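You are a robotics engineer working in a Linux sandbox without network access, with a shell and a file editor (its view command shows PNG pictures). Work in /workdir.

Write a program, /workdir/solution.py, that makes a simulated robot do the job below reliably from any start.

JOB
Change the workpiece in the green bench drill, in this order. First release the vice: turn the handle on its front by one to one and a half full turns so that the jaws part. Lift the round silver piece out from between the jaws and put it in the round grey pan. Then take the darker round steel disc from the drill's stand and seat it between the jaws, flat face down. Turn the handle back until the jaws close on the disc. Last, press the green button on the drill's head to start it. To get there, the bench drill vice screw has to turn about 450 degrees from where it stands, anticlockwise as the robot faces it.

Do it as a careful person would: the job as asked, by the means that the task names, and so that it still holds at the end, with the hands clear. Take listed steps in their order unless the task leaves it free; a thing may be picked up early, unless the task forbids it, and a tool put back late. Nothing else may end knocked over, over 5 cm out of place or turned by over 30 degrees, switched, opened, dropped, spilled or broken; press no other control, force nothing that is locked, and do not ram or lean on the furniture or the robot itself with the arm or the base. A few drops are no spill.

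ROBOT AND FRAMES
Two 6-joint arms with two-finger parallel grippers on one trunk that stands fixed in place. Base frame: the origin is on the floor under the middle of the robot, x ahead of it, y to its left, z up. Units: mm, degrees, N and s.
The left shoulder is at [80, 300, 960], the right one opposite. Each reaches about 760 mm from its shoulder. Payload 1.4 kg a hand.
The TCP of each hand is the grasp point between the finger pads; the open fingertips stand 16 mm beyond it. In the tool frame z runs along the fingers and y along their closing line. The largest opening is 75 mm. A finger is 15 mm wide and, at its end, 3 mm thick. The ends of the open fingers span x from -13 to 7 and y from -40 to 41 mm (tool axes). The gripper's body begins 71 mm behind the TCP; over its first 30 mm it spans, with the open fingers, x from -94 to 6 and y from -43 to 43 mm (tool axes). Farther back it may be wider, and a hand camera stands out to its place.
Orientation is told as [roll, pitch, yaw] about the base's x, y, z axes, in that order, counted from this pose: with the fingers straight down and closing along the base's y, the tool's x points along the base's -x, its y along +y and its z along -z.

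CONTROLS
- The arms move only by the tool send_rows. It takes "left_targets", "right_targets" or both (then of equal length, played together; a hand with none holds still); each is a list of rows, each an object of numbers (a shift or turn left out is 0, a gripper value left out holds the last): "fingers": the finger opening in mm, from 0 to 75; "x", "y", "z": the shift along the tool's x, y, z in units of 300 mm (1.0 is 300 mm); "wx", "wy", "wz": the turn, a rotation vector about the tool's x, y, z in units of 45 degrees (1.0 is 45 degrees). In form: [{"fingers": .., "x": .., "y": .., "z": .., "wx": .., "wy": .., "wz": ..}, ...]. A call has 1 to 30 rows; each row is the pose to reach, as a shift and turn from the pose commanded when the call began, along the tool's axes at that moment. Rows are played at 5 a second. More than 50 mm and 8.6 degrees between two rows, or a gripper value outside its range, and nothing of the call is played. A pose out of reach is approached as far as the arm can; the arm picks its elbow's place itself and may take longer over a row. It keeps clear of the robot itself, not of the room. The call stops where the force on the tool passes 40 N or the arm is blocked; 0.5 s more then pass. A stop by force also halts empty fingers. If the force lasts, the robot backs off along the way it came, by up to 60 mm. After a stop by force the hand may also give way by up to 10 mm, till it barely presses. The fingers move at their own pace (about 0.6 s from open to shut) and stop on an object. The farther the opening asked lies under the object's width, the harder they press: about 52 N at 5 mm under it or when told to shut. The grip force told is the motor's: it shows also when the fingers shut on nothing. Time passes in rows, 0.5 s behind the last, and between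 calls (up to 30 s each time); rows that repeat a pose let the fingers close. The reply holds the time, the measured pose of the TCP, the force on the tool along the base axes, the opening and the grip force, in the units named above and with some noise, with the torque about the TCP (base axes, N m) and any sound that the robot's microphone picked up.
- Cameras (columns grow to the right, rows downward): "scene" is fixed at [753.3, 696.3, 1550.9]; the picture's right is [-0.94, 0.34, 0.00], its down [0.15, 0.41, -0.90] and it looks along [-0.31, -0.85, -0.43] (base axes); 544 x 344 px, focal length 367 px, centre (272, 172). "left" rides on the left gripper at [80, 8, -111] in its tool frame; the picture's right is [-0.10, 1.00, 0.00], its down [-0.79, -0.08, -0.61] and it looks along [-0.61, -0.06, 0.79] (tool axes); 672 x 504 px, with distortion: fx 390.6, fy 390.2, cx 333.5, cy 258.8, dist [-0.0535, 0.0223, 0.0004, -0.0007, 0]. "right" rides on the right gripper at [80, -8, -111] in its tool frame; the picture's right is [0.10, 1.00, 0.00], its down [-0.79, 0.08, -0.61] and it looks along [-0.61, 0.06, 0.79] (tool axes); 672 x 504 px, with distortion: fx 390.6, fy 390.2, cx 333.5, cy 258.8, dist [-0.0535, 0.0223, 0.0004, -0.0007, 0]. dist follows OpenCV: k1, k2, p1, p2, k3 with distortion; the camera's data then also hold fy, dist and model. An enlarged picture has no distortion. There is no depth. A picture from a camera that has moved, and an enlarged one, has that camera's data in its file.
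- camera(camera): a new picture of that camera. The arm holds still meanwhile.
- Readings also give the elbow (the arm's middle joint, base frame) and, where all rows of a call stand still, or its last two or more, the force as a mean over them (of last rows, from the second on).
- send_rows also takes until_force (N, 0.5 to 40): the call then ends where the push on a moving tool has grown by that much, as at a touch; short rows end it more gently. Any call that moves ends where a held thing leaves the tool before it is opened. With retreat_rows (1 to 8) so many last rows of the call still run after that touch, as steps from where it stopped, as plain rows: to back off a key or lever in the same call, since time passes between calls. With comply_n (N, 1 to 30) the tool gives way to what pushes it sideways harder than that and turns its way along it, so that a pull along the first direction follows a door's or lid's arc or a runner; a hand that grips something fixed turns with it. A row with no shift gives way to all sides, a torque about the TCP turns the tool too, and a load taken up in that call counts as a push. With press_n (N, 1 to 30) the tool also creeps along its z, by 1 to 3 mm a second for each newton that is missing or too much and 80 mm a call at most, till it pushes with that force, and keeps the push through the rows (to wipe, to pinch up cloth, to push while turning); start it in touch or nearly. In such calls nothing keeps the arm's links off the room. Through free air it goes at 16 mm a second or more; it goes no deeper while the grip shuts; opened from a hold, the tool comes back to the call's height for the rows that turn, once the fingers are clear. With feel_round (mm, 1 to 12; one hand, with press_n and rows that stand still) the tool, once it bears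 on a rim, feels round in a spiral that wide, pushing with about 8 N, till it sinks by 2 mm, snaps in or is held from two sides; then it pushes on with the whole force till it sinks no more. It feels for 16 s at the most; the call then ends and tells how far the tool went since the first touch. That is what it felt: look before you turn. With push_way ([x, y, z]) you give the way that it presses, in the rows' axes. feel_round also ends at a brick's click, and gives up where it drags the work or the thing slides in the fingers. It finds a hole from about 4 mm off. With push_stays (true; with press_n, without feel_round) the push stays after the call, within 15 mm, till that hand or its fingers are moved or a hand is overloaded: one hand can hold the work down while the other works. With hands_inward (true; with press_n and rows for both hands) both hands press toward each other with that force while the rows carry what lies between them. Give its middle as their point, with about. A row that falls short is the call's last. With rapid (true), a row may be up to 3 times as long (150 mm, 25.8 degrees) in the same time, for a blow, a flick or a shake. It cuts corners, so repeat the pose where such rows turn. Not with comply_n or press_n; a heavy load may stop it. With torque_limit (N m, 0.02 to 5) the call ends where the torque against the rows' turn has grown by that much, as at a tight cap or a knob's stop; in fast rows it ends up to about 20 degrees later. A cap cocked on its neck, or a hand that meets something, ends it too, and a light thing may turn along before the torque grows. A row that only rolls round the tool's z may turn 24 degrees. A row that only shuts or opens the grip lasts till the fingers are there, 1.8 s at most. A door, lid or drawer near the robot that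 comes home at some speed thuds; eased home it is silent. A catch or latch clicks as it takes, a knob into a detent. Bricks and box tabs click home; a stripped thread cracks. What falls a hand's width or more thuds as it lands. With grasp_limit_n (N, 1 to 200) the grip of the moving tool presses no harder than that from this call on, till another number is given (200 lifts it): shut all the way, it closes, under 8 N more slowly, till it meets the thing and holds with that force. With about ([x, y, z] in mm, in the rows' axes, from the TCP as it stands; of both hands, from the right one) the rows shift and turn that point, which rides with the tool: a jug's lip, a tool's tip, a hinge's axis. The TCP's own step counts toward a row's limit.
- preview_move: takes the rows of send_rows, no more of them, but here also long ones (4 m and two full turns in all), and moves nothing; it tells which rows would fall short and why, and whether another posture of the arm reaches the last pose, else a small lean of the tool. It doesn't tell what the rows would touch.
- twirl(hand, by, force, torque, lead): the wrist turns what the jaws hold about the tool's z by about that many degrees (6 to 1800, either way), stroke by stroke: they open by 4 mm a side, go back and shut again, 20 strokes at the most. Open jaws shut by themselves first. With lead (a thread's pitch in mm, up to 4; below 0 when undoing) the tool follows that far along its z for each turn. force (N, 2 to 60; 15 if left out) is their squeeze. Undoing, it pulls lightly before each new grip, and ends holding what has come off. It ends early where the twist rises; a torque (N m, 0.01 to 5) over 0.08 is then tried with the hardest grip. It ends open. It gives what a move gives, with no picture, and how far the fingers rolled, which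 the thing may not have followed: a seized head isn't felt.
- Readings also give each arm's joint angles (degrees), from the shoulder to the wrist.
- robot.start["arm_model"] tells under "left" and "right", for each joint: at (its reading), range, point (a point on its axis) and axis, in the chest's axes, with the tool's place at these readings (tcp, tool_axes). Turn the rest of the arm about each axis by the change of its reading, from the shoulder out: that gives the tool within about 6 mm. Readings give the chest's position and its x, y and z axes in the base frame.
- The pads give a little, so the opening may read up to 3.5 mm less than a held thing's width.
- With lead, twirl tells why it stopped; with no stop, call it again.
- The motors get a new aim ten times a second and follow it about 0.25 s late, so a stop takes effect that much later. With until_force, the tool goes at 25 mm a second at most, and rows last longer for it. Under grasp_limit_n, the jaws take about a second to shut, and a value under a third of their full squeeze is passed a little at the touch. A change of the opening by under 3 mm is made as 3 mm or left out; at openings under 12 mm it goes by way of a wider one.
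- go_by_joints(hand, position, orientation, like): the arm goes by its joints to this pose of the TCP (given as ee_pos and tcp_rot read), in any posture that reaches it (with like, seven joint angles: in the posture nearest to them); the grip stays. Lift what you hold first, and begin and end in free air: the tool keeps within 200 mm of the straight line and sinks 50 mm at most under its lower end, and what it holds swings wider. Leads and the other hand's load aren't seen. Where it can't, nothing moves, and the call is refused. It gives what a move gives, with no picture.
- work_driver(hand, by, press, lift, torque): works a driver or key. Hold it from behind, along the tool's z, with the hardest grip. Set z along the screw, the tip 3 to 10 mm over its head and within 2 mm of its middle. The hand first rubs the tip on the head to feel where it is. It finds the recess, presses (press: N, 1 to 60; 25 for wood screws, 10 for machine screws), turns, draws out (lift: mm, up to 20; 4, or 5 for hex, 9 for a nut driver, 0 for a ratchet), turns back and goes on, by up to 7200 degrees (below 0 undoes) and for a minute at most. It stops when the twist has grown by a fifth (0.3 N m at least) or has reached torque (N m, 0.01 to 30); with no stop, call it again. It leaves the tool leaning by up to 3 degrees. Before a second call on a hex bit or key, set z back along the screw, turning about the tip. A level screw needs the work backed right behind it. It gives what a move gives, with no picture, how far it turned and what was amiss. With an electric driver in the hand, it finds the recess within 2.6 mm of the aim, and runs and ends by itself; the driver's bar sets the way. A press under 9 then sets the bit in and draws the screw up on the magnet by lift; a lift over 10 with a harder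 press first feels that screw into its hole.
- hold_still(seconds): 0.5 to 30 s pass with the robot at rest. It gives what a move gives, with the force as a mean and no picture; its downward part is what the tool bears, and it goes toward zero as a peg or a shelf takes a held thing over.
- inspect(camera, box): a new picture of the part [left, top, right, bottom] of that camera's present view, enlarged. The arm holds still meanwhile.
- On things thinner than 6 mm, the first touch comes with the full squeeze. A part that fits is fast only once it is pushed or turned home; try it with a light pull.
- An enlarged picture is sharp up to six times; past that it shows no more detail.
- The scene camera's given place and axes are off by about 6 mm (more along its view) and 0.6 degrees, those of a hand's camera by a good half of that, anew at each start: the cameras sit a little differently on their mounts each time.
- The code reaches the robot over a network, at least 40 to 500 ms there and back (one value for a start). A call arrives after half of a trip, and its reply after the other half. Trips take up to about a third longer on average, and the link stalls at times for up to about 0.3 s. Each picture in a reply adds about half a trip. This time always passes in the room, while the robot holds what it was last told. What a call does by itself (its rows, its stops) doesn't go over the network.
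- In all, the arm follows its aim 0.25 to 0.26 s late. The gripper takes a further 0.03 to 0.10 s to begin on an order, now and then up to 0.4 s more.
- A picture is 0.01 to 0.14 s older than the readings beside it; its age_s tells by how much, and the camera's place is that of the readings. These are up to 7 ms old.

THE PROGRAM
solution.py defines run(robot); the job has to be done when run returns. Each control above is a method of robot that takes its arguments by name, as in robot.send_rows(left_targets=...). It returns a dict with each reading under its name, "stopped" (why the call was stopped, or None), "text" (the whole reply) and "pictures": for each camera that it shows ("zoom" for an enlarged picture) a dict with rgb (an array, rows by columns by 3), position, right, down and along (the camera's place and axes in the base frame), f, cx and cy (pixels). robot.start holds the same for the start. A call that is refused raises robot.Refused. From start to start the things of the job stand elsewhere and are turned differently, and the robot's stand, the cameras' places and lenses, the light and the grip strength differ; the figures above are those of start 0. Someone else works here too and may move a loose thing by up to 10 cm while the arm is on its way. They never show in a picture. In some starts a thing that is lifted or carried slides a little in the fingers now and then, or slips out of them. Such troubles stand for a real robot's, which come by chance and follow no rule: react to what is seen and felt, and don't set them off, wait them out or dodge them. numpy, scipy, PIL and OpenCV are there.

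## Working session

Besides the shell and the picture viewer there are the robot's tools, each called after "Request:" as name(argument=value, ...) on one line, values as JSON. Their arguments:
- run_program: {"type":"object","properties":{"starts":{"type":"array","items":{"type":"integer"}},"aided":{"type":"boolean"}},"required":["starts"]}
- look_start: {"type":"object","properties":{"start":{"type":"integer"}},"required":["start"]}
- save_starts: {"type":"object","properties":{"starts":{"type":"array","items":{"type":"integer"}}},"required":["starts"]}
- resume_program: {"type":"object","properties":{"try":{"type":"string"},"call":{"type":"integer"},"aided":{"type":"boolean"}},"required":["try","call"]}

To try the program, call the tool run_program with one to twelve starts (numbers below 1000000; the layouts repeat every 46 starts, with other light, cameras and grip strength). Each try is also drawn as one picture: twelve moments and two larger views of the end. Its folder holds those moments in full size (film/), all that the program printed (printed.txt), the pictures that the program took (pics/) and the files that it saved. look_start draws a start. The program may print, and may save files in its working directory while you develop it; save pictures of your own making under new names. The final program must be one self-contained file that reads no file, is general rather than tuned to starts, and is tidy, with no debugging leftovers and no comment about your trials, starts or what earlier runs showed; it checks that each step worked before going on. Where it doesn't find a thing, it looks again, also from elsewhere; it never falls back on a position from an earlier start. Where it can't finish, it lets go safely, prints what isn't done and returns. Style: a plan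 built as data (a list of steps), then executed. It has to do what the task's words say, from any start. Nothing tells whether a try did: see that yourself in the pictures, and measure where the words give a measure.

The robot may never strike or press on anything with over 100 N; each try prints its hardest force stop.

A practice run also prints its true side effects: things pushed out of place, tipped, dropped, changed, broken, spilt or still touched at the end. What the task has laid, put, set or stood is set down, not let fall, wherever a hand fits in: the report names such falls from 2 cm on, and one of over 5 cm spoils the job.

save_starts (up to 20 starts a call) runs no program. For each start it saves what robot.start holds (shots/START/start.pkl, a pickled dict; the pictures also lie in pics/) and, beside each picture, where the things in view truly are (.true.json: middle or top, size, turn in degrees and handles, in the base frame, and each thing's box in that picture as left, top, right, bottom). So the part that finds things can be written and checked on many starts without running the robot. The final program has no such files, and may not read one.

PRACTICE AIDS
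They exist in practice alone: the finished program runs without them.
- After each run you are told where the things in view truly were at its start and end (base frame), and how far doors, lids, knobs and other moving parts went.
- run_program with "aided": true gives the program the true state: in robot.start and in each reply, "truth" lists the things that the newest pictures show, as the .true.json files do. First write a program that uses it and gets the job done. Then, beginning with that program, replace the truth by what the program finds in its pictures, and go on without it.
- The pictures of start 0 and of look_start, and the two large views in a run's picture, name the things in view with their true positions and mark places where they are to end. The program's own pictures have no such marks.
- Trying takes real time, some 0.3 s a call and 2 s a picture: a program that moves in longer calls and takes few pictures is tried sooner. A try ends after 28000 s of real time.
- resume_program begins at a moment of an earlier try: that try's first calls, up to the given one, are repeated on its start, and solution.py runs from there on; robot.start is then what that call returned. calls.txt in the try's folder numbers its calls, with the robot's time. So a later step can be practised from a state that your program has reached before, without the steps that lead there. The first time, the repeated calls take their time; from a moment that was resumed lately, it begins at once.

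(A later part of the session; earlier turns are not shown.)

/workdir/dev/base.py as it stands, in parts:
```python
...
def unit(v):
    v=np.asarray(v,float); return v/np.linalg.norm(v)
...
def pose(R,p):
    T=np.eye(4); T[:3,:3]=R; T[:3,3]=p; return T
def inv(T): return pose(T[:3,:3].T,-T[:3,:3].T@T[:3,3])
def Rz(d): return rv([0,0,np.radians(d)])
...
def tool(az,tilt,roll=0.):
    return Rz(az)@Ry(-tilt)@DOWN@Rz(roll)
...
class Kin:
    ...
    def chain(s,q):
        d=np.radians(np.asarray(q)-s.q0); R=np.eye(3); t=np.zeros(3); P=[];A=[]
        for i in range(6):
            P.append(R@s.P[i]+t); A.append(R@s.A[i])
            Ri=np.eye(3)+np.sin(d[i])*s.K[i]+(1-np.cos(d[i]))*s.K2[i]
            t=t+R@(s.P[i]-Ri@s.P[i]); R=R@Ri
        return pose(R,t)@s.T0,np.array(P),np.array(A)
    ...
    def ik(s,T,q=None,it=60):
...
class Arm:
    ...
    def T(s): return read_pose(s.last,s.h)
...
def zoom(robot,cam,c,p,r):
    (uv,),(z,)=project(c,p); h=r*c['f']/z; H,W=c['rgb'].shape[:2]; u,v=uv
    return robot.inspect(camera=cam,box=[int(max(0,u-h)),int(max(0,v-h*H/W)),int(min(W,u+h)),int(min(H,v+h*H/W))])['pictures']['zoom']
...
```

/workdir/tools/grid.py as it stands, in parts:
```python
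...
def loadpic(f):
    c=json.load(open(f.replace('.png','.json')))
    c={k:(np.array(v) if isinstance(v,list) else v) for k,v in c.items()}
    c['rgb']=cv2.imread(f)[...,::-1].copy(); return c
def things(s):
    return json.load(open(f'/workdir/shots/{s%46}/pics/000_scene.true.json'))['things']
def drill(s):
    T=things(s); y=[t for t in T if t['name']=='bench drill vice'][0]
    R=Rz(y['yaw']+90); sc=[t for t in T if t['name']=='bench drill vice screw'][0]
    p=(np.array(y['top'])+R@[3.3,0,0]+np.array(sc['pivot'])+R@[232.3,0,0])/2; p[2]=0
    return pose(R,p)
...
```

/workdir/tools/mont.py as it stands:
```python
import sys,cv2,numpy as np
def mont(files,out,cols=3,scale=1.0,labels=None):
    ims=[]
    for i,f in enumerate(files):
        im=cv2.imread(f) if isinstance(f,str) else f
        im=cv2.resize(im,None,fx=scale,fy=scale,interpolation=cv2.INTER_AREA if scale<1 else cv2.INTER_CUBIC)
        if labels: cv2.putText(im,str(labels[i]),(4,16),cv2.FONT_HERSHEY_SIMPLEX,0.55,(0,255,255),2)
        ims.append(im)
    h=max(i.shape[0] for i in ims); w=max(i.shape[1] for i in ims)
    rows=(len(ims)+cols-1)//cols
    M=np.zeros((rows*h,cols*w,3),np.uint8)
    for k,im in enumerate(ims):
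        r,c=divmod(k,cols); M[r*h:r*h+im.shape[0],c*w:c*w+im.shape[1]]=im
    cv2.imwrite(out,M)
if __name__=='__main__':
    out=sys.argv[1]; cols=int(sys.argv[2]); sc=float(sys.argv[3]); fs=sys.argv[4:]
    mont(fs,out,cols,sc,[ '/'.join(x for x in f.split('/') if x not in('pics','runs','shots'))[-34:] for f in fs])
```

View /workdir/v/a.png

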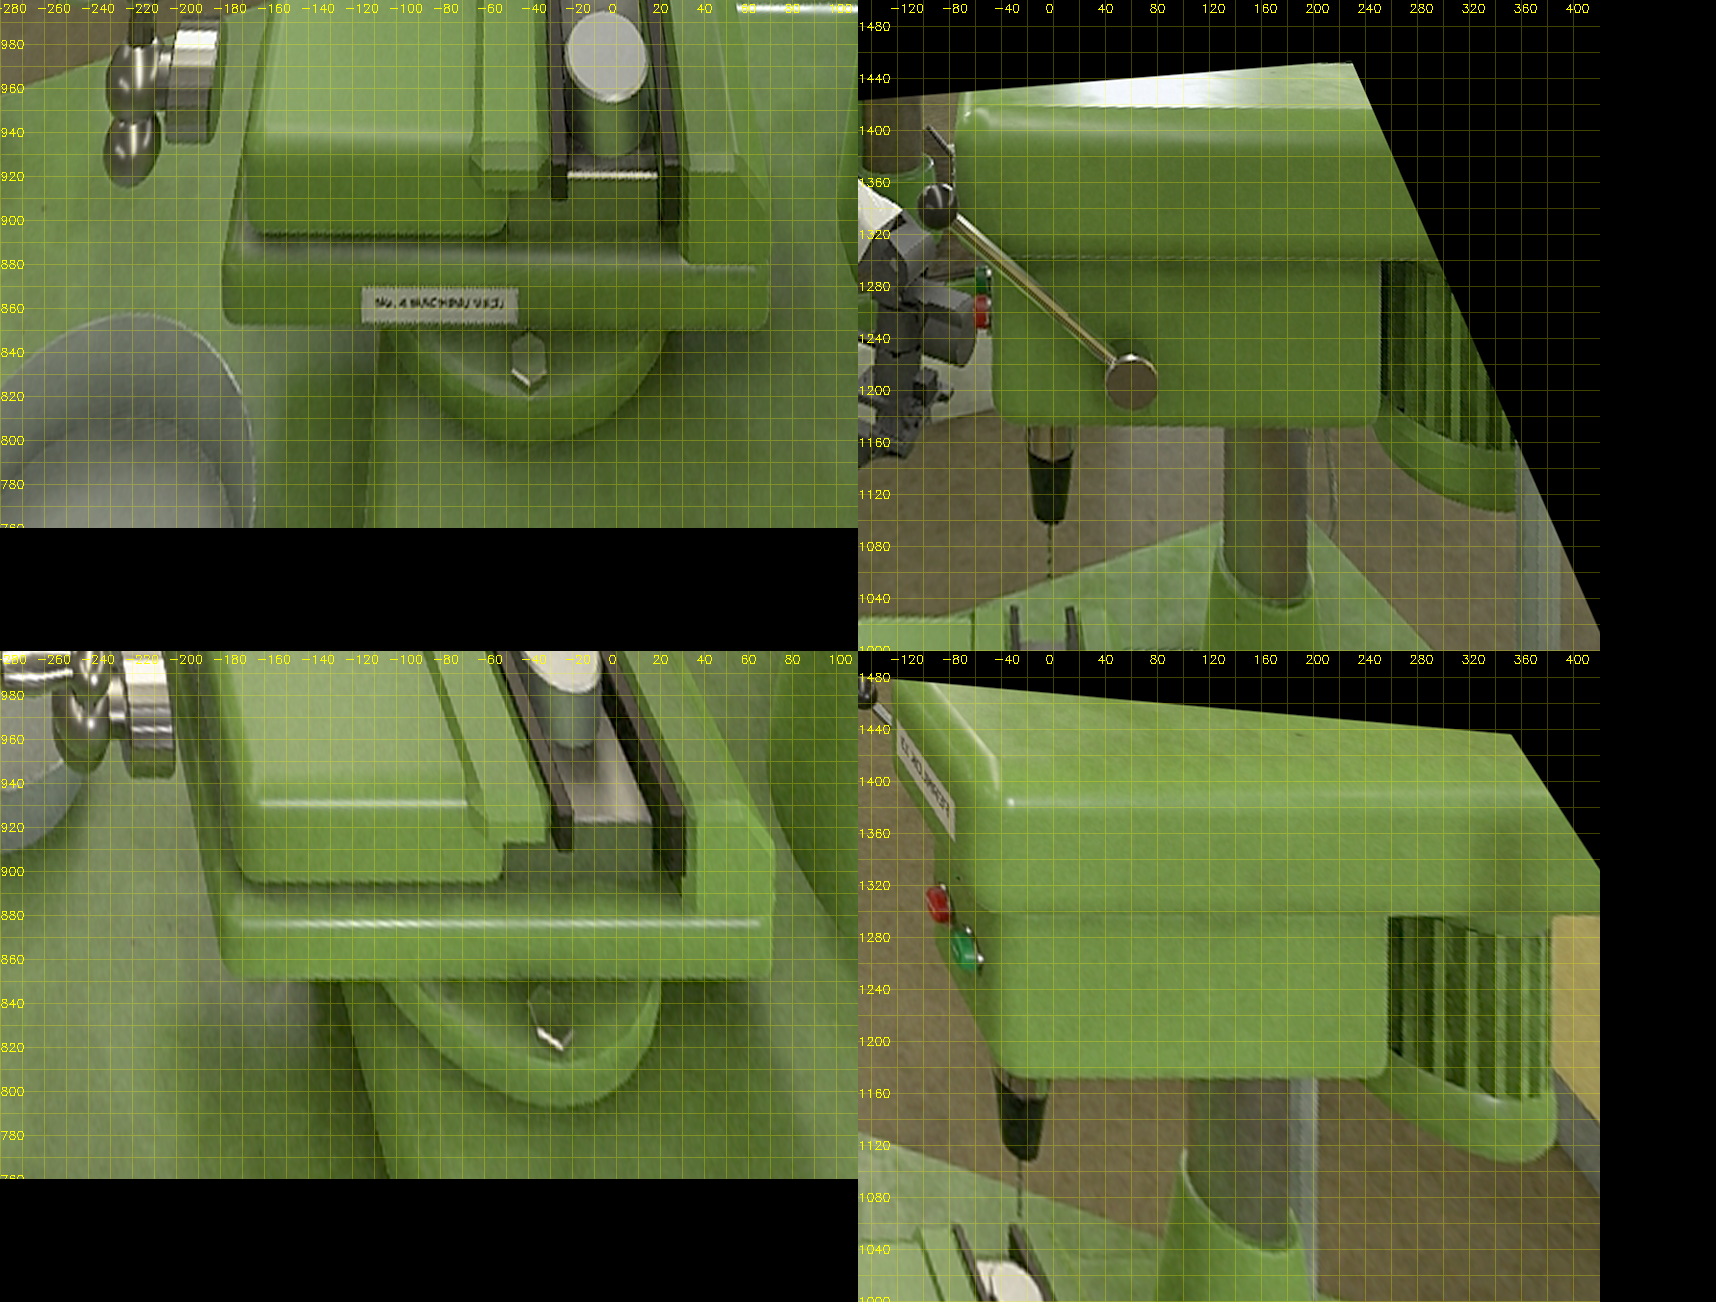

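```bash
cd /workdir; cat > tools/feas.py <<'E'
import sys; sys.path.insert(0,'/workdir/tools')
from grid import *
BOX=np.array([ # u0,u1,v0,v1,z0,z1
 [-181,69,-52,52,850,882],[-175,-55,-45,45,882,927],[-72,-28.5,-53,53,909,929.5],[19.5,68,-53,53,882,929.5],[-60,20,-41,41,880,910],
 [-130,250,-105,105,770,830],[-47,255,-56,56,1170,1320],[-62,420,-72,72,1305,1420]],float)
CAP=[((0,0,1002),(0,0,1070),2.5),((0,0,1072),(0,0,1110),15),((0,0,1110),(0,0,1180),22),((160,0,800),(160,0,1200),50),((-35,0,840),(-35,0,841),0),((-195,0,906),(-232,0,906),22),((60,-80,1230),(-75,-85,1350),16)]
def sdf(P):
    c=(BOX[:,0::2]+BOX[:,1::2])/2; h=(BOX[:,1::2]-BOX[:,0::2])/2
    q=np.abs(P[:,None]-c)-h; d=(np.linalg.norm(np.maximum(q,0),axis=2)+np.minimum(q.max(2),0)).min(1)
    for a,b,r in CAP:
        a=np.array(a,float);b=np.array(b,float); t=np.clip((P-a)@(b-a)/((b-a)@(b-a)),0,1)
        d=np.minimum(d,np.linalg.norm(P-a-t[:,None]*(b-a),axis=1)-r)
    return np.minimum(d,P[:,2]-770)
PROF=np.array([(6.5,16),(-5.5,16),(-30,-12),(-47,-31),(-57,-40),(-77,-49),(-94,-51),(-94,-61),(6.5,-68),(6.5,16)],float)
def fingers(w):
    pts=np.concatenate([np.linspace(a,b,int(np.linalg.norm(b-a)/3)+2) for a,b in zip(PROF,PROF[1:])])
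    th=np.interp(-pts[:,1],[-16,10,32,52],[3,8,15,25]); out=[]
    for s in(1,-1):
        for t in(0,.5,1): out.append(np.c_[pts[:,0],s*(w/2+t*th),pts[:,1]])
    return np.concatenate(out)
def body(side):
    g=np.mgrid[-94:7:6.7,-43:44:6.1,-83:-60:22].reshape(3,-1).T; o=[np.c_[g,np.zeros(len(g))]]
    o.append(np.array([[-44,0,z,30] for z in range(-100,-200,-15)]+[[-84,0,-98,18]]))
    o.append(np.array([[x,8*side*x/80,-111,6] for x in range(-10,75,8)]+[[80,8*side,-111,15]]))
    return np.concatenate(o)
def armpts(k,q):
    F,P,A=k.chain(q); el=P[2]; w=P[3]
    c=F[:3,3]+F[:3,:3]@[-44,0,-167]; m=unit(P[4]-c)
    return np.array([[*(el+(w-el)*t),38] for t in np.linspace(0,1,8)]+[[*(c+m*d),36] for d in(45,70)])
if __name__=='__main__':
    st=pickle.load(open('shots/0/start.pkl','rb')); K={h:Kin(st,h) for h in('left','right')}
    seen={}
    for s in range(46):
        D=drill(s); seen.setdefault(tuple((D[:2,3]/10).round()),(s,D))
    for s,D in seen.values():
        yaw=np.degrees(np.arctan2(D[1,0],D[0,0])); print('start',s,D[:2,3].round(),round(yaw))
        for h,side in(('left',1),('right',-1)):
            k=K[h]; B=body(side); row=[]
            for psi in range(-110,111,10):
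                ok=[]
                for th in range(45,96,5):
                    R=tool(psi,th); corner=np.array([-2,0,931.])+6*Rz(psi)[:,0]
                    p=corner-R@[6.5,0,16]
                    if th>90: p[2]+=0
                    cb=(sdf(B[:,:3]@R.T+p)-B[:,3]).min(); cf=sdf(fingers(60)@R.T+p).min()
                    if cb<8 or cf<0: continue
                    q,e=k.ik(D@pose(R,p),[0,50,60,0,90,0])
                    if e>1 or q[2]<12: continue
                    A=armpts(k,q); ca=(sdf((A[:,:3]-D[:3,3])@D[:3,:3])-A[:,3]).min()
                    if ca>8: ok.append(th)
                if ok: row.append(f'{psi}:{ok[0]}-{ok[-1]}')
            if row: print('   ',h,' '.join(row))
E
time python3 tools/feas.py
```

```text
start 0 [729. -78.] -20
    right 30:65-75 40:65-85 50:65-85 60:65-85 70:70-85 80:75-90 90:90-90
start 1 [712. 106.] 25
    left -100:90-90 -90:75-90 -80:65-90 -70:65-85 -60:65-85 -50:65-85 -40:65-85 -30:65-75
start 2 [679. -78.] -20
    left -50:80-85 -40:75-85 -30:70-75
    right 30:65-75 40:65-85 50:65-85 60:65-85 70:65-85 80:65-90 90:70-90 100:85-90
start 5 [679. -28.] -20
    left -50:75-85 -40:70-85 -30:65-75 40:80-85
    right 30:65-75 40:65-85 50:65-85 60:65-85 70:65-85 80:65-90 90:70-90 100:85-90
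start 7 [ 779. -128.] -20
    right 30:70-75 40:70-85 50:75-85 60:80-85 70:85-85
start 8 [712.  36.] 25
    left -90:80-90 -80:70-90 -70:65-85 -60:65-85 -50:65-85 -40:65-85 -30:65-75
    right 30:75-75 40:85-85
start 13 [729. -28.] -20
    left -40:85-85
    right 30:65-75 40:65-85 50:65-85 60:70-85 70:75-85 80:80-90
start 16 [779. -78.] -20
    right 30:75-75 40:75-85 50:75-85 60:80-85
start 17 [678. 129.] 70
    left -110:65-85 -100:65-90 -90:65-90 -80:65-90 -70:65-85 -60:65-85 -50:65-85 -40:65-85 -30:70-75
    right -60:80-85 -50:75-85 -40:75-85
start 19 [779. -28.] -20
    right 40:80-85 50:80-85 60:85-85
start 21 [ 679. -128.] -20
    left -40:85-85 -30:75-75
    right 30:65-75 40:65-85 50:65-85 60:65-85 70:65-85 80:65-90 90:70-90 100:85-90
start 28 [ 729. -128.] -20
    right 30:65-75 40:65-85 50:65-85 60:65-85 70:70-85 80:75-90 90:90-90
start 30 [628. 179.] 70
    left -110:65-85 -100:65-90 -90:65-90 -80:65-90 -70:65-85 -60:65-85 -50:65-85 -40:65-85 -30:65-75
    right -60:80-85 -50:75-85 -40:75-85
start 31 [578. 229.] 70
    left -110:65-85 -100:65-90 -90:65-90 -80:65-90 -70:65-85 -60:65-85 -50:65-85 -40:65-85 -30:65-75
    right -60:85-85 -50:80-85 -40:75-85
start 39 [ 672. -217.] -65
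    right 30:65-75 40:65-85 50:65-85 60:65-85 70:65-85 80:65-90 90:65-90 100:65-90 110:65-85
real	0m29.983s
user	0m30.096s
sys	0m0.064s
```

```bash
cd /workdir
mkdir -p src; cat > src/10_geometry.py <<'E'
import copy
import itertools

import cv2
import numpy as np
from scipy.spatial import ConvexHull
from scipy.spatial.transform import Rotation

X, Y, Z = np.eye(3)


# ---------------------------------------------------------------- geometry

def unit(v):
    v = np.asarray(v, float)
    return v / np.linalg.norm(v, axis=-1, keepdims=True)


def turn(vector):
    """Rotation matrix of a rotation vector in degrees."""
    return cv2.Rodrigues(np.radians(np.asarray(vector, float)))[0]


def turn_vector(rotation):
    return Rotation.from_matrix(rotation).as_rotvec(degrees=True)


def pose(rotation=np.eye(3), position=(0, 0, 0)):
    matrix = np.eye(4)
    matrix[:3, :3], matrix[:3, 3] = rotation, position
    return matrix


def shift(vector):
    return pose(position=vector)


def swing(vector, point):
    """Rotation about a point."""
    rotation = turn(vector)
    return pose(rotation, point - rotation @ point)


def nudge(step, point=np.zeros(3)):
    """Small motion: three shifts and three turns about a point."""
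    return shift(step[:3]) @ swing(step[3:6], point)


def inverse(matrix):
    return pose(matrix[:3, :3].T, -matrix[:3, :3].T @ matrix[:3, 3])


def carry(matrix, points):
    return np.asarray(points, float) @ matrix[:3, :3].T + matrix[:3, 3]


def wrap(degrees):
    return (degrees + 180) % 360 - 180


def lathe(origin, axis, profile, sides=24):
    """Points of a body of revolution; the profile lists (place along the axis, radius)."""
    across = unit(np.cross(axis, Y if abs(axis[1]) < 0.9 else X))
    angles = np.arange(sides)[:, None] * 2 * np.pi / sides
    ring = np.cos(angles) * across + np.sin(angles) * np.cross(axis, across)
    return np.concatenate([np.asarray(origin) + axis * at + ring * radius for at, radius in profile])


def ball(centre, radius, sides=16):
    angles = np.linspace(0, np.pi, sides // 2 + 1)
    return lathe(centre, Z, zip(radius * np.cos(angles), radius * np.sin(angles)), sides)


def block(xs, ys, zs, radius=0.0, sides=12):
    """Points of a box whose edges are rounded, or with four sides chamfered."""
    rounding = ball((0, 0, 0), 1.0, sides) if radius else np.zeros((1, 3))
    points = []
    for signs in itertools.product((-1, 1), repeat=3):
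        corner = [span[sign > 0] - sign * radius for span, sign in zip((xs, ys, zs), signs)]
        points.append(corner + radius * rounding[(rounding * signs > -1e-9).all(1)])
    return np.concatenate(points)


class Solid:
    """A convex body with a finish: 'green', 'plain' (any other colour) or 'shiny'."""

    def __init__(self, name, finish, points):
        self.name, self.finish, self.points = name, finish, np.asarray(points, float)
        hull = ConvexHull(self.points)
        _, first, facet = np.unique(hull.equations.round(4) + 0.0, axis=0, return_index=True, return_inverse=True)
        self.planes = hull.equations[first]
        facet = facet.ravel()
        triangle, corner = np.nonzero(facet[:, None] < facet[hull.neighbors])
        self.edges = np.c_[hull.simplices[triangle, (corner + 1) % 3], hull.simplices[triangle, (corner + 2) % 3]]
        self.sides = np.c_[facet[triangle], facet[hull.neighbors[triangle, corner]]]
        self.sharp = (self.planes[self.sides[:, 0], :3] * self.planes[self.sides[:, 1], :3]).sum(1) < 0.8
        self.centre = (self.points.min(0) + self.points.max(0)) / 2
        self.radius = np.linalg.norm(self.points - self.centre, axis=1).max()

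    def moved(self, matrix):
        other = copy.copy(self)
        other.points, other.centre = carry(matrix, self.points), carry(matrix, self.centre)
        other.planes = self.planes @ inverse(matrix)
        return other


def moved(solids, matrix):
    return [solid.moved(matrix) for solid in solids]


def cast(solids, eye, rays):
    """For unit rays from the eye: which solid each meets first (-1 for none), and how far away."""
    index, depth = np.full(len(rays), -1), np.full(len(rays), np.inf)
    for number, solid in enumerate(solids):
        offset = solid.centre - eye
        near = np.flatnonzero(offset @ offset - np.maximum(rays @ offset, 0) ** 2 < solid.radius ** 2)
        if not len(near):
            continue
        slope = rays[near] @ solid.planes[:, :3].T
        slope[slope == 0] = 1e-12
        reach = -(solid.planes @ np.r_[eye, 1]) / slope
        enter = np.where(slope < 0, reach, -np.inf).max(1)
        leave = np.where(slope > 0, reach, np.inf).min(1)
        hit = (enter < leave) & (enter > 0) & (enter < depth[near])
        index[near[hit]], depth[near[hit]] = number, enter[hit]
    return index, depth
E
cat > src/30_vision.py <<'E'


# ---------------------------------------------------------------- pictures

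def sample(image, pixels):
    """Interpolated values of an image at pixel positions of shape (rows, columns, 2)."""
    places = (pixels - 0.5).astype(np.float32)
    return cv2.remap(image, places[..., 0], places[..., 1], cv2.INTER_LINEAR, borderMode=cv2.BORDER_REPLICATE)


def greenness(rgb):
    """Near 1 on the machine's green paint and near 0 on everything else."""
    red, green, blue = np.moveaxis(rgb, -1, 0)
    return np.clip(((green - 0.7 * red - 0.3 * blue) / (green + 12) - 0.07) / 0.13, 0, 1)


class View:
    """A picture without distortion, and the pose that its camera reports."""

    def __init__(self, picture):
        self.focal = np.array([picture['f'], picture.get('fy', picture['f'])])
        self.middle = np.array([picture['cx'], picture['cy']])
        rgb = np.ascontiguousarray(picture['rgb'])
        if picture.get('dist') is not None:
            matrix = np.array([[self.focal[0], 0, self.middle[0]], [0, self.focal[1], self.middle[1]], [0, 0, 1]])
            rgb = cv2.undistort(rgb, matrix, np.asarray(picture['dist'], float))
        self.rgb = cv2.GaussianBlur(rgb.astype(np.float32), (0, 0), 0.7)
        self.size = np.array(rgb.shape[1::-1])
        axes = np.c_[picture['right'], picture['down'], picture['along']]
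        self.pose = pose(Rotation.from_matrix(axes).as_matrix(), picture['position'])

    def project(self, points):
        """Pixels of points given in the camera's frame."""
        return self.middle + self.focal * points[..., :2] / np.maximum(points[..., 2:], 1e-3)

    def rays(self, pixels):
        return unit(np.c_[(pixels - self.middle) / self.focal, np.ones(len(pixels))])

    def holds(self, pixels, border=3):
        return ((pixels > border) & (pixels < self.size - border)).all(-1)


class Outline:
    """Points on the visible edges of solids that are given in a camera's frame."""

    def __init__(self, view, solids, wanted, spacing=5.0):
        rows = [np.zeros((0, 4))]
        for number, solid in enumerate(solids):
            if not wanted(solid):
                continue
            facing = (solid.planes[:, 3] > 0)[solid.sides]
            chosen = (facing[:, 0] != facing[:, 1]) | (facing.all(1) & solid.sharp & (solid.finish != 'shiny'))
            edges = solid.edges[chosen]
            ends = solid.points[edges]
            length = np.linalg.norm(ends[:, 0] - ends[:, 1], axis=1)
            direction = (ends[:, 0] - ends[:, 1]) / length[:, None]
            seen = length * np.linalg.norm(np.cross(direction, unit(ends.mean(1))), axis=1)
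            steps = np.cumsum(seen * view.focal[0] / np.maximum(ends[..., 2].mean(1), 60) / spacing)
            marks = np.arange(0.5, steps[-1] if len(steps) else 0)
            which = np.searchsorted(steps, marks)
            begins = np.r_[0, steps][which]
            rows.append(np.c_[np.full(len(marks), number), edges[which], (marks - begins) / (steps[which] - begins)])
        rows = np.concatenate(rows)
        self.owner, self.ends, self.share = rows[:, 0].astype(int), rows[:, 1:3].astype(int), rows[:, 3:]
        points = self.points(solids)
        self.pixels = view.project(points)
        along = view.project(self.points(solids, 1e-3)) - self.pixels + 1e-12
        self.normals = unit(along[:, ::-1] * (1, -1))
        self.keep((points[:, 2] > 30) & view.holds(self.pixels))
        distance = np.linalg.norm(self.points(solids), axis=1)
        met = [cast(solids, np.zeros(3), view.rays(self.pixels + side * self.normals)) for side in (-1.2, 1.2)]
        slack = 1.0 + 6 * distance / view.focal[0]
        own = [index == self.owner for index, _ in met]
        hidden = [~mine & (depth < distance - slack) for mine, (_, depth) in zip(own, met)]
        paint = np.array([float(solid.finish == 'green') for solid in solids] + [0.5])
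        self.contrast = paint[met[1][0]] - paint[met[0][0]]
        self.keep((own[0] | own[1]) & ~hidden[0] & ~hidden[1])

    def keep(self, mask):
        for name, values in list(vars(self).items()):
            setattr(self, name, values[mask])

    def points(self, solids, further=0.0):
        every = np.concatenate([solid.points for solid in solids])
        first = np.cumsum([0] + [len(solid.points) for solid in solids])[self.owner]
        share = self.share + further
        return every[first + self.ends[:, 0]] * (1 - share) + every[first + self.ends[:, 1]] * share

    def matches(self, view, reach, count=4):
        """The picture's best edges along each normal: their offsets in pixels and their strengths."""
        offsets = np.arange(-reach - 3.0, reach + 4.0)
        line = self.pixels[:, None] + offsets[:, None] * self.normals[:, None]
        along = self.normals[:, None, ::-1] * (1, -1)
        colour = np.mean([sample(view.rgb, line + side * along) for side in (-1.5, 0, 1.5)], axis=0)
        level = colour.mean(2)
        slope = np.linalg.norm(colour[:, 2:] - colour[:, :-2], axis=2) / (level[:, 2:] + level[:, :-2] + 40)
        green = greenness(colour)
        step = (green[:, 6:] + green[:, 5:-1] - green[:, 1:-5] - green[:, :-6]) / 2
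        before, middle, after = slope[:, 1:-3], slope[:, 2:-2], slope[:, 3:-1]
        sign = self.contrast[:, None]
        agree = np.clip(step * np.sign(sign) / 0.5, -1, 1)
        gate = np.where(sign == 0, 0.6, np.where(abs(sign) == 1, 0.2 + 0.8 * agree, 0.5 + 0.5 * agree)).clip(0.03)
        strength = middle ** 2 / (middle ** 2 + 0.07 ** 2) * gate * (middle >= before) * (middle > after)
        strength *= view.holds(line[:, 3:-3])
        place = offsets[3:-3] + 0.5 * (after - before) / np.maximum(2 * middle - before - after, 1e-6)
        best = np.argsort(-strength, axis=1)[:, :count]
        return np.take_along_axis(place, best, 1).clip(-reach, reach), np.take_along_axis(strength, best, 1)


def align(views, build, wanted, spread, start=None, reaches=(12, 6, 3)):
    """Adjust parameters until the model's edges lie on those of the pictures.

    build(parameters) gives, for each view, the solids in that camera's frame; spread is how far
    each parameter may be from zero. Returns the parameters, their covariance and the share of the
    outline that the pictures bear out.
    """
    values = np.zeros(len(spread)) if start is None else np.array(start, float)
    prior = np.diag(1 / np.square(np.asarray(spread, float)))
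    for reach in reaches:
        scenes = build(values)
        outlines = [Outline(view, solids, wanted) for view, solids in zip(views, scenes)]
        seen = [number for number, outline in enumerate(outlines) if len(outline.owner)]
        if not seen:
            return values, np.linalg.inv(prior), 0.0
        found = [outlines[n].matches(views[n], reach) for n in seen]
        offsets, strengths = (np.concatenate(part) for part in zip(*found))
        columns = []
        for step in np.eye(len(values)) * 0.01:
            changed = build(values + step)
            columns.append(np.concatenate([
                ((views[n].project(outlines[n].points(changed[n])) - outlines[n].pixels) * outlines[n].normals).sum(1)
                for n in seen]) / 0.01)
        jacobian, change = np.array(columns).T, np.zeros(len(values))
        for width in np.geomspace(reach / 2, max(reach / 8, 0.8), 12):
            misses = offsets - (jacobian @ change)[:, None]
            weights = strengths * np.exp(-0.5 * (misses / width) ** 2)
            weights /= weights.sum(1, keepdims=True) + 0.15
            trust = 0.25 / max(width, 1.0) ** 2
            information = trust * (jacobian.T * weights.sum(1)) @ jacobian + prior
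            pull = trust * jacobian.T @ (weights * misses).sum(1) - prior @ (values + change)
            change += np.linalg.solve(information, pull)
        values = values + change
    support = (strengths * np.exp(-0.5 * (misses / 1.2) ** 2)).max(1).mean()
    return values, np.linalg.inv(information), support
E
cat > dev/model0.py <<'E'
DIM=dict(vb_u0=-180,vb_u1=68,vb_v=52,vb_z0=850,vb_z1=882,vb_r=6, mb_u0=-171,mb_u1=-52,mb_v=45,mb_z0=885,mb_z1=927,mb_r=6,
 jb_u0=-67,jb_u1=-30,jb_v=53,jb_z0=910,jb_z1=929,jb_r=4, mp_u0=-30,mp_u1=-23.5,p_v=53,mp_z0=909,p_z1=929.5, fp_u0=19.5,fp_u1=26,fp_z0=897,
 fb_u0=26,fb_u1=68,fb_ut=55,fb_zs=905,fb_v=53,fb_z1=929, sl_v=41,sl_z=910, lb_u0=-118,lb_u1=-47,lb_z0=854,lb_z1=869,
 sw_u=-42,sw_r=70,sw_z1=838, db_u0=-112,db_u1=250,db_v=100,db_z1=820,db_r=10, col_u=162,col_r=32,ft_r0=65,ft_r1=40,ft_z1=1010,
 h_u0=-46,h_u1=252,h_v=55,h_z0=1170,h_r=14, c_u0=-62,c_u1=420,c_v=72,c_z0=1305,c_z1=1420,c_r=20, nm_v=48,nm_z0=1335,nm_z1=1365,
 bt_u=-63.6,bt_r=10.5,bt_v=22.8,bt_z=1240, ch_z0=1062,ch_r0=13,ch_z1=1125,ch_r1=21.5,bit_z=1000,bit_r=2.2,
 hub_u=-231,hub_r=13.5,cw_d=27,cw_r=12.5,pb_d=37,pb_r=10,bar_r=6,col0=-213,col1=-192,colr=21,nk_r=11,pg_u0=-276,pg_r0=6,pg_u1=-272,pg_r1=7.5,pg_u2=-261,pg_r2=9,pg_r3=5.5,ang=19.4,ax_z=906,bil_r=20,bil_c=1.5)
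def parts(d,billet=(-2.2,0)):
    class O: pass
    o=O(); o.__dict__.update(d); S=lambda v:(-v,v)
    fb=block((o.fb_u0,o.fb_u1),S(o.fb_v),(870,o.fb_z1),o.jb_r,4); top=fb[:,2]>o.fb_zs; fb2=fb.copy(); fb2[top&(fb[:,0]>45),0]+=o.fb_ut-o.fb_u1; fb3=fb.copy(); fb3[top,2]+=o.fb_zs-o.fb_z1
    hub=np.array([o.hub_u,0,o.ax_z]); up=turn(-X*o.ang)@Z; pb=hub+up*o.pb_d
    return [('bed','green',block((o.vb_u0,o.vb_u1),S(o.vb_v),(o.vb_z0,o.vb_z1),o.vb_r)),
     ('body','green',block((o.mb_u0,o.mb_u1),S(o.mb_v),(o.mb_z0,o.mb_z1),o.mb_r)),
     ('jaw','green',block((o.jb_u0,o.jb_u1),S(o.jb_v),(o.jb_z0,o.jb_z1),o.jb_r,4)),
     ('plate','plain',block((o.mp_u0,o.mp_u1),S(o.p_v),(o.mp_z0,o.p_z1))),
     ('fplate','plain',block((o.fp_u0,o.fp_u1),S(o.p_v),(o.fp_z0,o.p_z1))),
     ('fjaw','green',np.r_[fb2,fb3]),
     ('slide','plain',block((-100,30),S(o.sl_v),(875,o.sl_z))),
     ('label','plain',block((o.lb_u0,o.lb_u1),(-o.vb_v-.3,-40),(o.lb_z0,o.lb_z1))),
     ('swivel','green',lathe((o.sw_u,0,0),Z,[(810,o.sw_r),(o.sw_z1,o.sw_r)],32)),
     ('base','green',block((o.db_u0,o.db_u1),S(o.db_v),(765,o.db_z1),o.db_r)),
     ('column','shiny',lathe((o.col_u,0,0),Z,[(900,o.col_r),(1200,o.col_r)])),
     ('foot','green',lathe((o.col_u,0,0),Z,[(815,o.ft_r0),(o.ft_z1,o.ft_r1)])),
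     ('head','green',block((o.h_u0,o.h_u1),S(o.h_v),(o.h_z0,1350),o.h_r)),
     ('cover','green',block((o.c_u0,o.c_u1),S(o.c_v),(o.c_z0,o.c_z1),o.c_r)),
     ('name','plain',block((o.c_u0-.3,0),S(o.nm_v),(o.nm_z0,o.nm_z1))),
     ('start','green',lathe((0,o.bt_v,o.bt_z),X,[(o.bt_u,o.bt_r),(-40,o.bt_r)])),
     ('stop','plain',lathe((0,-o.bt_v,o.bt_z),X,[(o.bt_u,o.bt_r),(-40,o.bt_r)])),
     ('chuck','shiny',lathe((0,0,0),Z,[(o.ch_z0,o.ch_r0),(o.ch_z1,o.ch_r1),(1190,o.ch_r1)])),
     ('bit','shiny',lathe((0,0,0),Z,[(o.bit_z,o.bit_r),(1070,o.bit_r)],8)),
     ('hub','shiny',ball(hub,o.hub_r)),('weight','shiny',ball(hub-up*o.cw_d,o.cw_r)),('knob','shiny',ball(pb,o.pb_r)),
     ('bar','shiny',lathe(hub,up,[(0,o.bar_r),(35,o.bar_r)],12)),
     ('collar','shiny',lathe((0,0,o.ax_z),X,[(o.col0,o.colr),(o.col1,o.colr)])),
     ('neck','shiny',lathe((0,0,o.ax_z),X,[(-230,o.nk_r),(-205,o.nk_r)])),
     ('peg','shiny',lathe((0,pb[1],pb[2]),X,[(o.pg_u0,o.pg_r0),(o.pg_u1,o.pg_r1),(o.pg_u2,o.pg_r2),(-239,o.pg_r3)],12)),
     ('billet','plain',lathe((*billet,0),Z,[(910,o.bil_r),(939-o.bil_c,o.bil_r),(939,o.bil_r-o.bil_c)],32))]
E
cat > tools/vis.py <<'E'
import sys; sys.path.insert(0,'/workdir/tools')
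from grid import loadpic,things,drill
from mont import mont
import pickle,glob,json
def draw(view,solids,wanted=lambda s:True,k=1.5,spacing=3):
    im=cv2.resize(np.clip(view.rgb[...,::-1],0,255).astype('u1'),None,fx=k,fy=k,interpolation=cv2.INTER_CUBIC)
    o=Outline(view,solids,wanted,spacing)
    for p,c in zip(o.pixels,o.contrast):
        cv2.circle(im,(int((p[0]*k-.5)*8),int((p[1]*k-.5)*8)),6,(0,0,255) if abs(c)==1 else (255,0,255) if c else (255,255,0),-1,cv2.LINE_AA,3)
    return im
E
cat > dev/cal1.py <<'E'
for f in('src/10_geometry.py','src/30_vision.py','dev/model0.py','tools/vis.py'): exec(open(f).read())
import time
sets=[]
for run,s in [('005',0),('005',33),('005',31)]+[('008',s) for s in(1,12,27,39,30)]:
    vs=[View(loadpic(f)) for f in sorted(glob.glob(f'runs/{run}_start{s}/pics/*zoom.png'))]
    D=drill(s); al=np.array([t for t in things(s) if t['name']=='aluminium billet'][0]['centre'],float); b=carry(inverse(D),al)[:2]
    if abs(b[1])<3: b=(-1.7,0)
    S=[Solid(*p) for p in parts(DIM,b)]; C=inverse(vs[0].pose)@D
    v=vs[3 if run=='005' else 2]; o=Outline(v,moved(S,C),lambda s:True); 
    off,st=o.matches(v,40,12); best=(-1,)
    for dx in range(-36,37,2):
        for dy in range(-36,37,2):
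            sc=(st*np.exp(-.5*((off-(o.normals@[dx,dy])[:,None])/2)**2)).max(1).sum()
            if sc>best[0]: best=(sc,dx,dy)
    x0=np.r_[0,0,0,np.degrees(-best[2]/v.focal[0]),np.degrees(best[1]/v.focal[0]),0]
    t=time.time(); x,cov,sup=align(vs,lambda x:[moved(S,nudge(x)@C)]*len(vs),lambda s:True,[6,6,10,.6,.6,.6],x0,(16,10,5,3))
    print(s,x.round(2),round(sup,2),round(time.time()-t,1))
    sets.append((vs,nudge(x)@C,b))
pickle.dump([(C,b) for _,C,b in sets],open('v/cal1.pkl','wb'))
ims=[draw(sets[i][0][j],moved([Solid(*p) for p in parts(DIM,sets[i][2])],sets[i][1]),k=1.4) for i,j in((3,2),(4,5),(6,2),(7,5))]
mont(ims,'v/a.png',2)
E
python3 dev/cal1.py
```

```text
0 [ 3.29 20.06  0.82  0.93 -0.63  1.57] 0.27 0.2
33 [-21.45  31.56  -6.36   1.38   0.79  -0.58] 0.3 0.2
31 [-8.520e+00  2.600e+00 -1.699e+01 -2.800e-01  4.700e-01  1.000e-02] 0.24 0.3
1 [-13.49  16.38 -15.15   1.73   0.85  -0.3 ] 0.32 0.2
12 [ -4.35  28.75 -17.6    1.78  -0.34   0.21] 0.28 0.2
27 [ -8.57  27.93 -18.99   1.05  -0.24  -0.53] 0.29 0.3
39 [-11.87  -9.9  -18.71   0.45   0.71  -0.24] 0.29 0.2
30 [-18.21  -1.35  -5.97   0.07   0.49   0.37] 0.27 0.2
```

View /workdir/v/a.png

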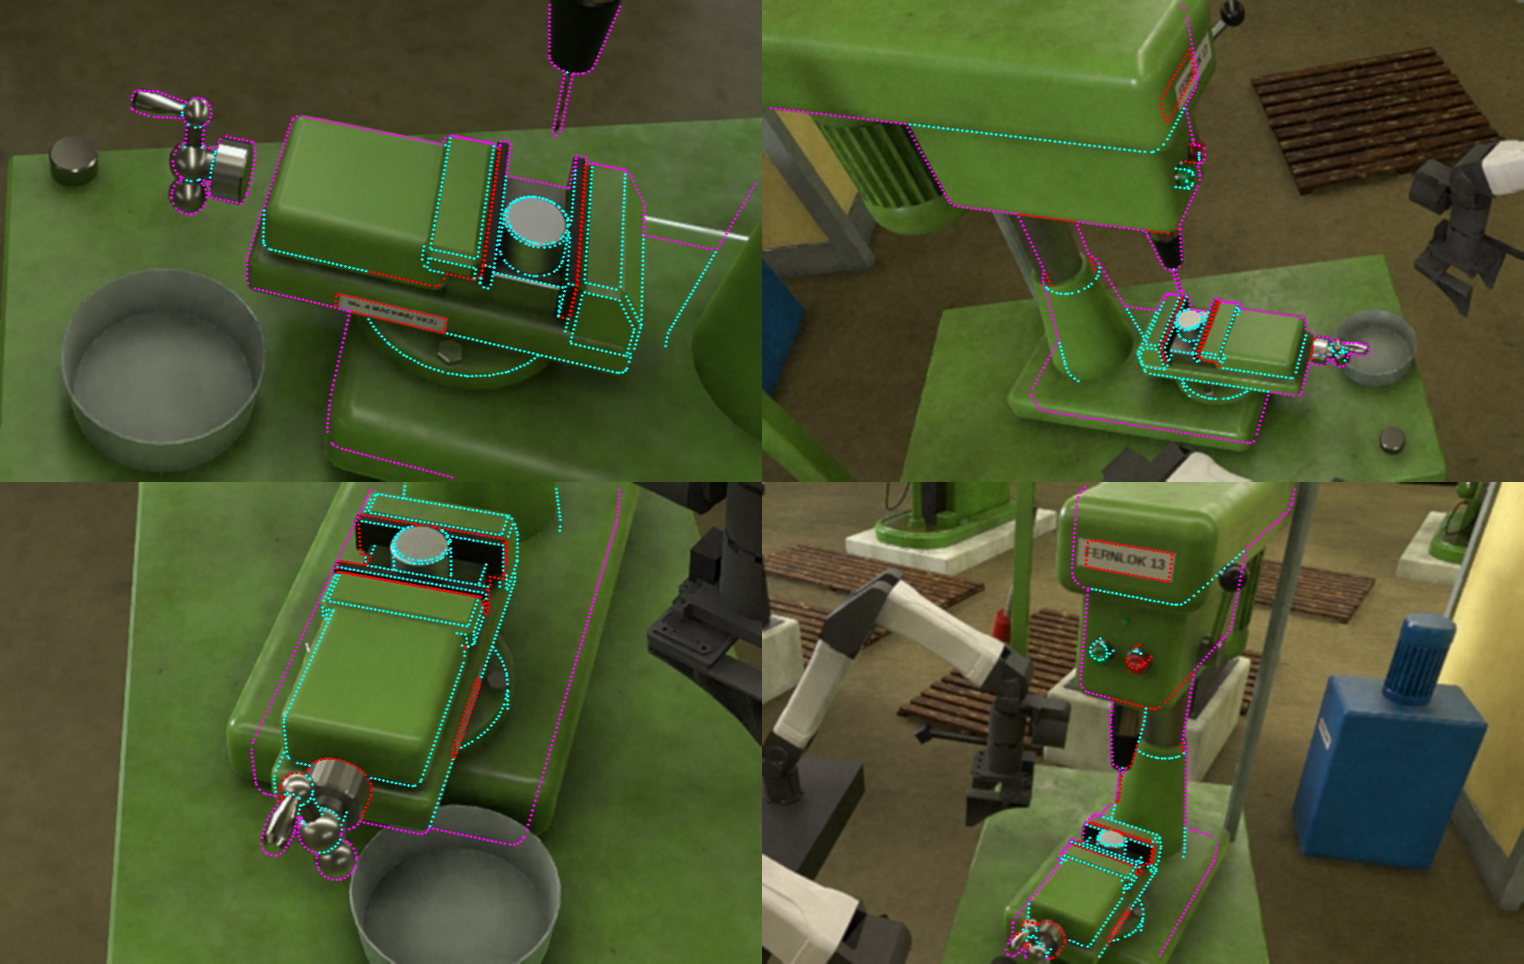

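```bash
cd /workdir; cat > dev/cal2.py <<'E'
for f in('src/10_geometry.py','src/30_vision.py','dev/model0.py','tools/vis.py'): exec(open(f).read())
class Lazy:
    def __init__(s,n,f,p,T=None,src=None): s.name,s.finish,s.points,s.T,s.src=n,f,p,T,src
    def moved(s,T): return Lazy(s.name,s.finish,carry(T,s.points),T,s)
    def __getattr__(s,k):
        if 'full' not in s.__dict__: s.full=Solid(s.name,s.finish,s.points) if s.src is None else s.src.solid().moved(s.T)
        return getattr(s.full,k)
    def solid(s): s.centre; return s.full
DIM.update(db_v=114,db_u1=275,ft_r0=76,c_u0=-70,c_v=76,sw_r=76,nm_v=52,db_u0=-118,db_z1=815)
sets=[]
for (run,s),(C,b) in zip([('005',0),('005',33),('005',31)]+[('008',s) for s in(1,12,27,39,30)],pickle.load(open('v/cal1.pkl','rb'))):
    vs=[View(loadpic(f)) for f in sorted(glob.glob(f'runs/{run}_start{s}/pics/*zoom.png'))]
    C0=inverse(vs[0].pose)@drill(s); N=C@inverse(C0); sets.append((vs,C0,np.array(b,float),np.r_[N[:3,3],turn_vector(N[:3,:3])]))
fixed={'bil_r':.05,'sl_z':.3,'ax_z':.3,'bt_z':.3,'bt_v':.3,'ang':1,'pb_d':.5}
keys=list(DIM); n=len(keys)
def dims(x): return {k:DIM[k]+x[i] for i,k in enumerate(keys)}
def build(x):
    P=[Lazy(*p) for p in parts(dims(x),(0,0))]; out=[]
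    for i,(vs,C,b,_) in enumerate(sets):
        y=x[n+8*i:n+8*i+8]; T=nudge(y[:6])@C
        S=[p.moved(T) for p in P[:-1]]+[P[-1].moved(T@shift([*(b+y[6:]),0]))]
        out+=[S]*len(vs)
    return out
views=[v for s in sets for v in s[0]]
spread=[fixed.get(k,8 if k[:2] in('db','ft','c_','sw','nm','co','h_') else 2.5) for k in keys]+[5,5,8,.5,.5,.5,1,1]*len(sets)
x=np.r_[np.zeros(n),np.concatenate([np.r_[s[3],0,0] for s in sets])]
for reaches in((16,12),(12,8),(8,6),(6,4),(4,3,3)):
    x,cov,sup=align(views,build,lambda s:True,spread,x,reaches); print(round(sup,3))
d=dims(x); sd=np.sqrt(np.diag(cov))
print(', '.join(f'{k}={d[k]:.1f}' for k in keys)); print('uncertain',[(k,round(float(sd[i]),1)) for i,k in enumerate(keys) if sd[i]>.7])
print(x[n:].reshape(-1,8).round(1))
pickle.dump((d,x),open('v/cal2.pkl','wb'))
sc=build(x); mont([draw(views[i],sc[i],k=1.4) for i in(6*3+0,6*4+5,6*6+2,6*5+1,6*7+4,6*4+0)],'v/a.png',2)
E
time python3 dev/cal2.py
```

```text
0.433
0.467
0.473
0.471
0.46
vb_u0=-179.7, vb_u1=70.1, vb_v=55.4, vb_z0=850.3, vb_z1=881.7, vb_r=8.0, mb_u0=-170.8, mb_u1=-51.6, mb_v=49.0, mb_z0=883.4, mb_z1=928.3, mb_r=9.2, jb_u0=-61.3, jb_u1=-29.7, jb_v=55.0, jb_z0=916.5, jb_z1=925.8, jb_r=0.0, mp_u0=-30.8, mp_u1=-22.5, p_v=54.7, mp_z0=911.9, p_z1=928.7, fp_u0=20.5, fp_u1=27.8, fp_z0=900.4, fb_u0=27.5, fb_u1=69.9, fb_ut=55.4, fb_zs=909.9, fb_v=51.0, fb_z1=929.3, sl_v=42.0, sl_z=910.2, lb_u0=-115.1, lb_u1=-44.6, lb_z0=857.8, lb_z1=873.9, sw_u=-40.1, sw_r=78.0, sw_z1=836.1, db_u0=-109.9, db_u1=283.1, db_v=121.7, db_z1=830.4, db_r=22.9, col_u=180.2, col_r=32.9, ft_r0=65.9, ft_r1=38.2, ft_z1=1024.4, h_u0=-49.7, h_u1=250.8, h_v=65.0, h_z0=1170.0, h_r=19.5, c_u0=-80.6, c_u1=418.7, c_v=91.1, c_z0=1308.6, c_z1=1415.6, c_r=27.8, nm_v=55.1, nm_z0=1349.5, nm_z1=1379.9, bt_u=-62.5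, bt_r=11.9, bt_v=22.5, bt_z=1240.2, ch_z0=1061.0, ch_r0=13.3, ch_z1=1124.8, ch_r1=21.6, bit_z=1001.3, bit_r=1.6, hub_u=-231.7, hub_r=15.9, cw_d=24.8, cw_r=13.8, pb_d=37.2, pb_r=10.9, bar_r=6.7, col0=-212.6, col1=-193.0, colr=21.5, nk_r=10.9, pg_u0=-276.5, pg_r0=5.3, pg_u1=-272.7, pg_r1=7.4, pg_u2=-261.0, pg_r2=6.6, pg_r3=4.7, ang=20.0, ax_z=905.9, bil_r=20.1, bil_c=-0.0
uncertain [('h_u1', 0.7), ('c_u1', 7.5), ('c_z1', 0.8), ('ch_z1', 1.5), ('pg_u2', 2.4)]
[[ -2.1  -2.    8.4  -0.4  -0.4   1.1  -0.9   1.8]
 [ -1.6 -10.3   6.4  -0.5  -0.   -0.2  -0.5  -2. ]
 [  9.    4.4 -12.1  -0.2  -0.4   0.   -2.   -0.6]
 [  6.8  -8.1  -1.6   0.1  -0.2   0.4  -0.5  -1.9]
 [ -5.1  -1.  -13.4   0.3  -0.3   0.   -1.    1.2]
 [  4.5   3.5 -14.5  -0.3  -0.9  -0.3  -0.5  -0.9]
 [  4.9  -3.4  -6.3   0.7  -0.2  -0.1  -2.2  -0.6]
 [ -1.    1.2  15.    0.1  -0.3   0.4  -2.8  -0.8]]
real	0m20.939s
user	0m28.750s
sys	0m0.943s
```

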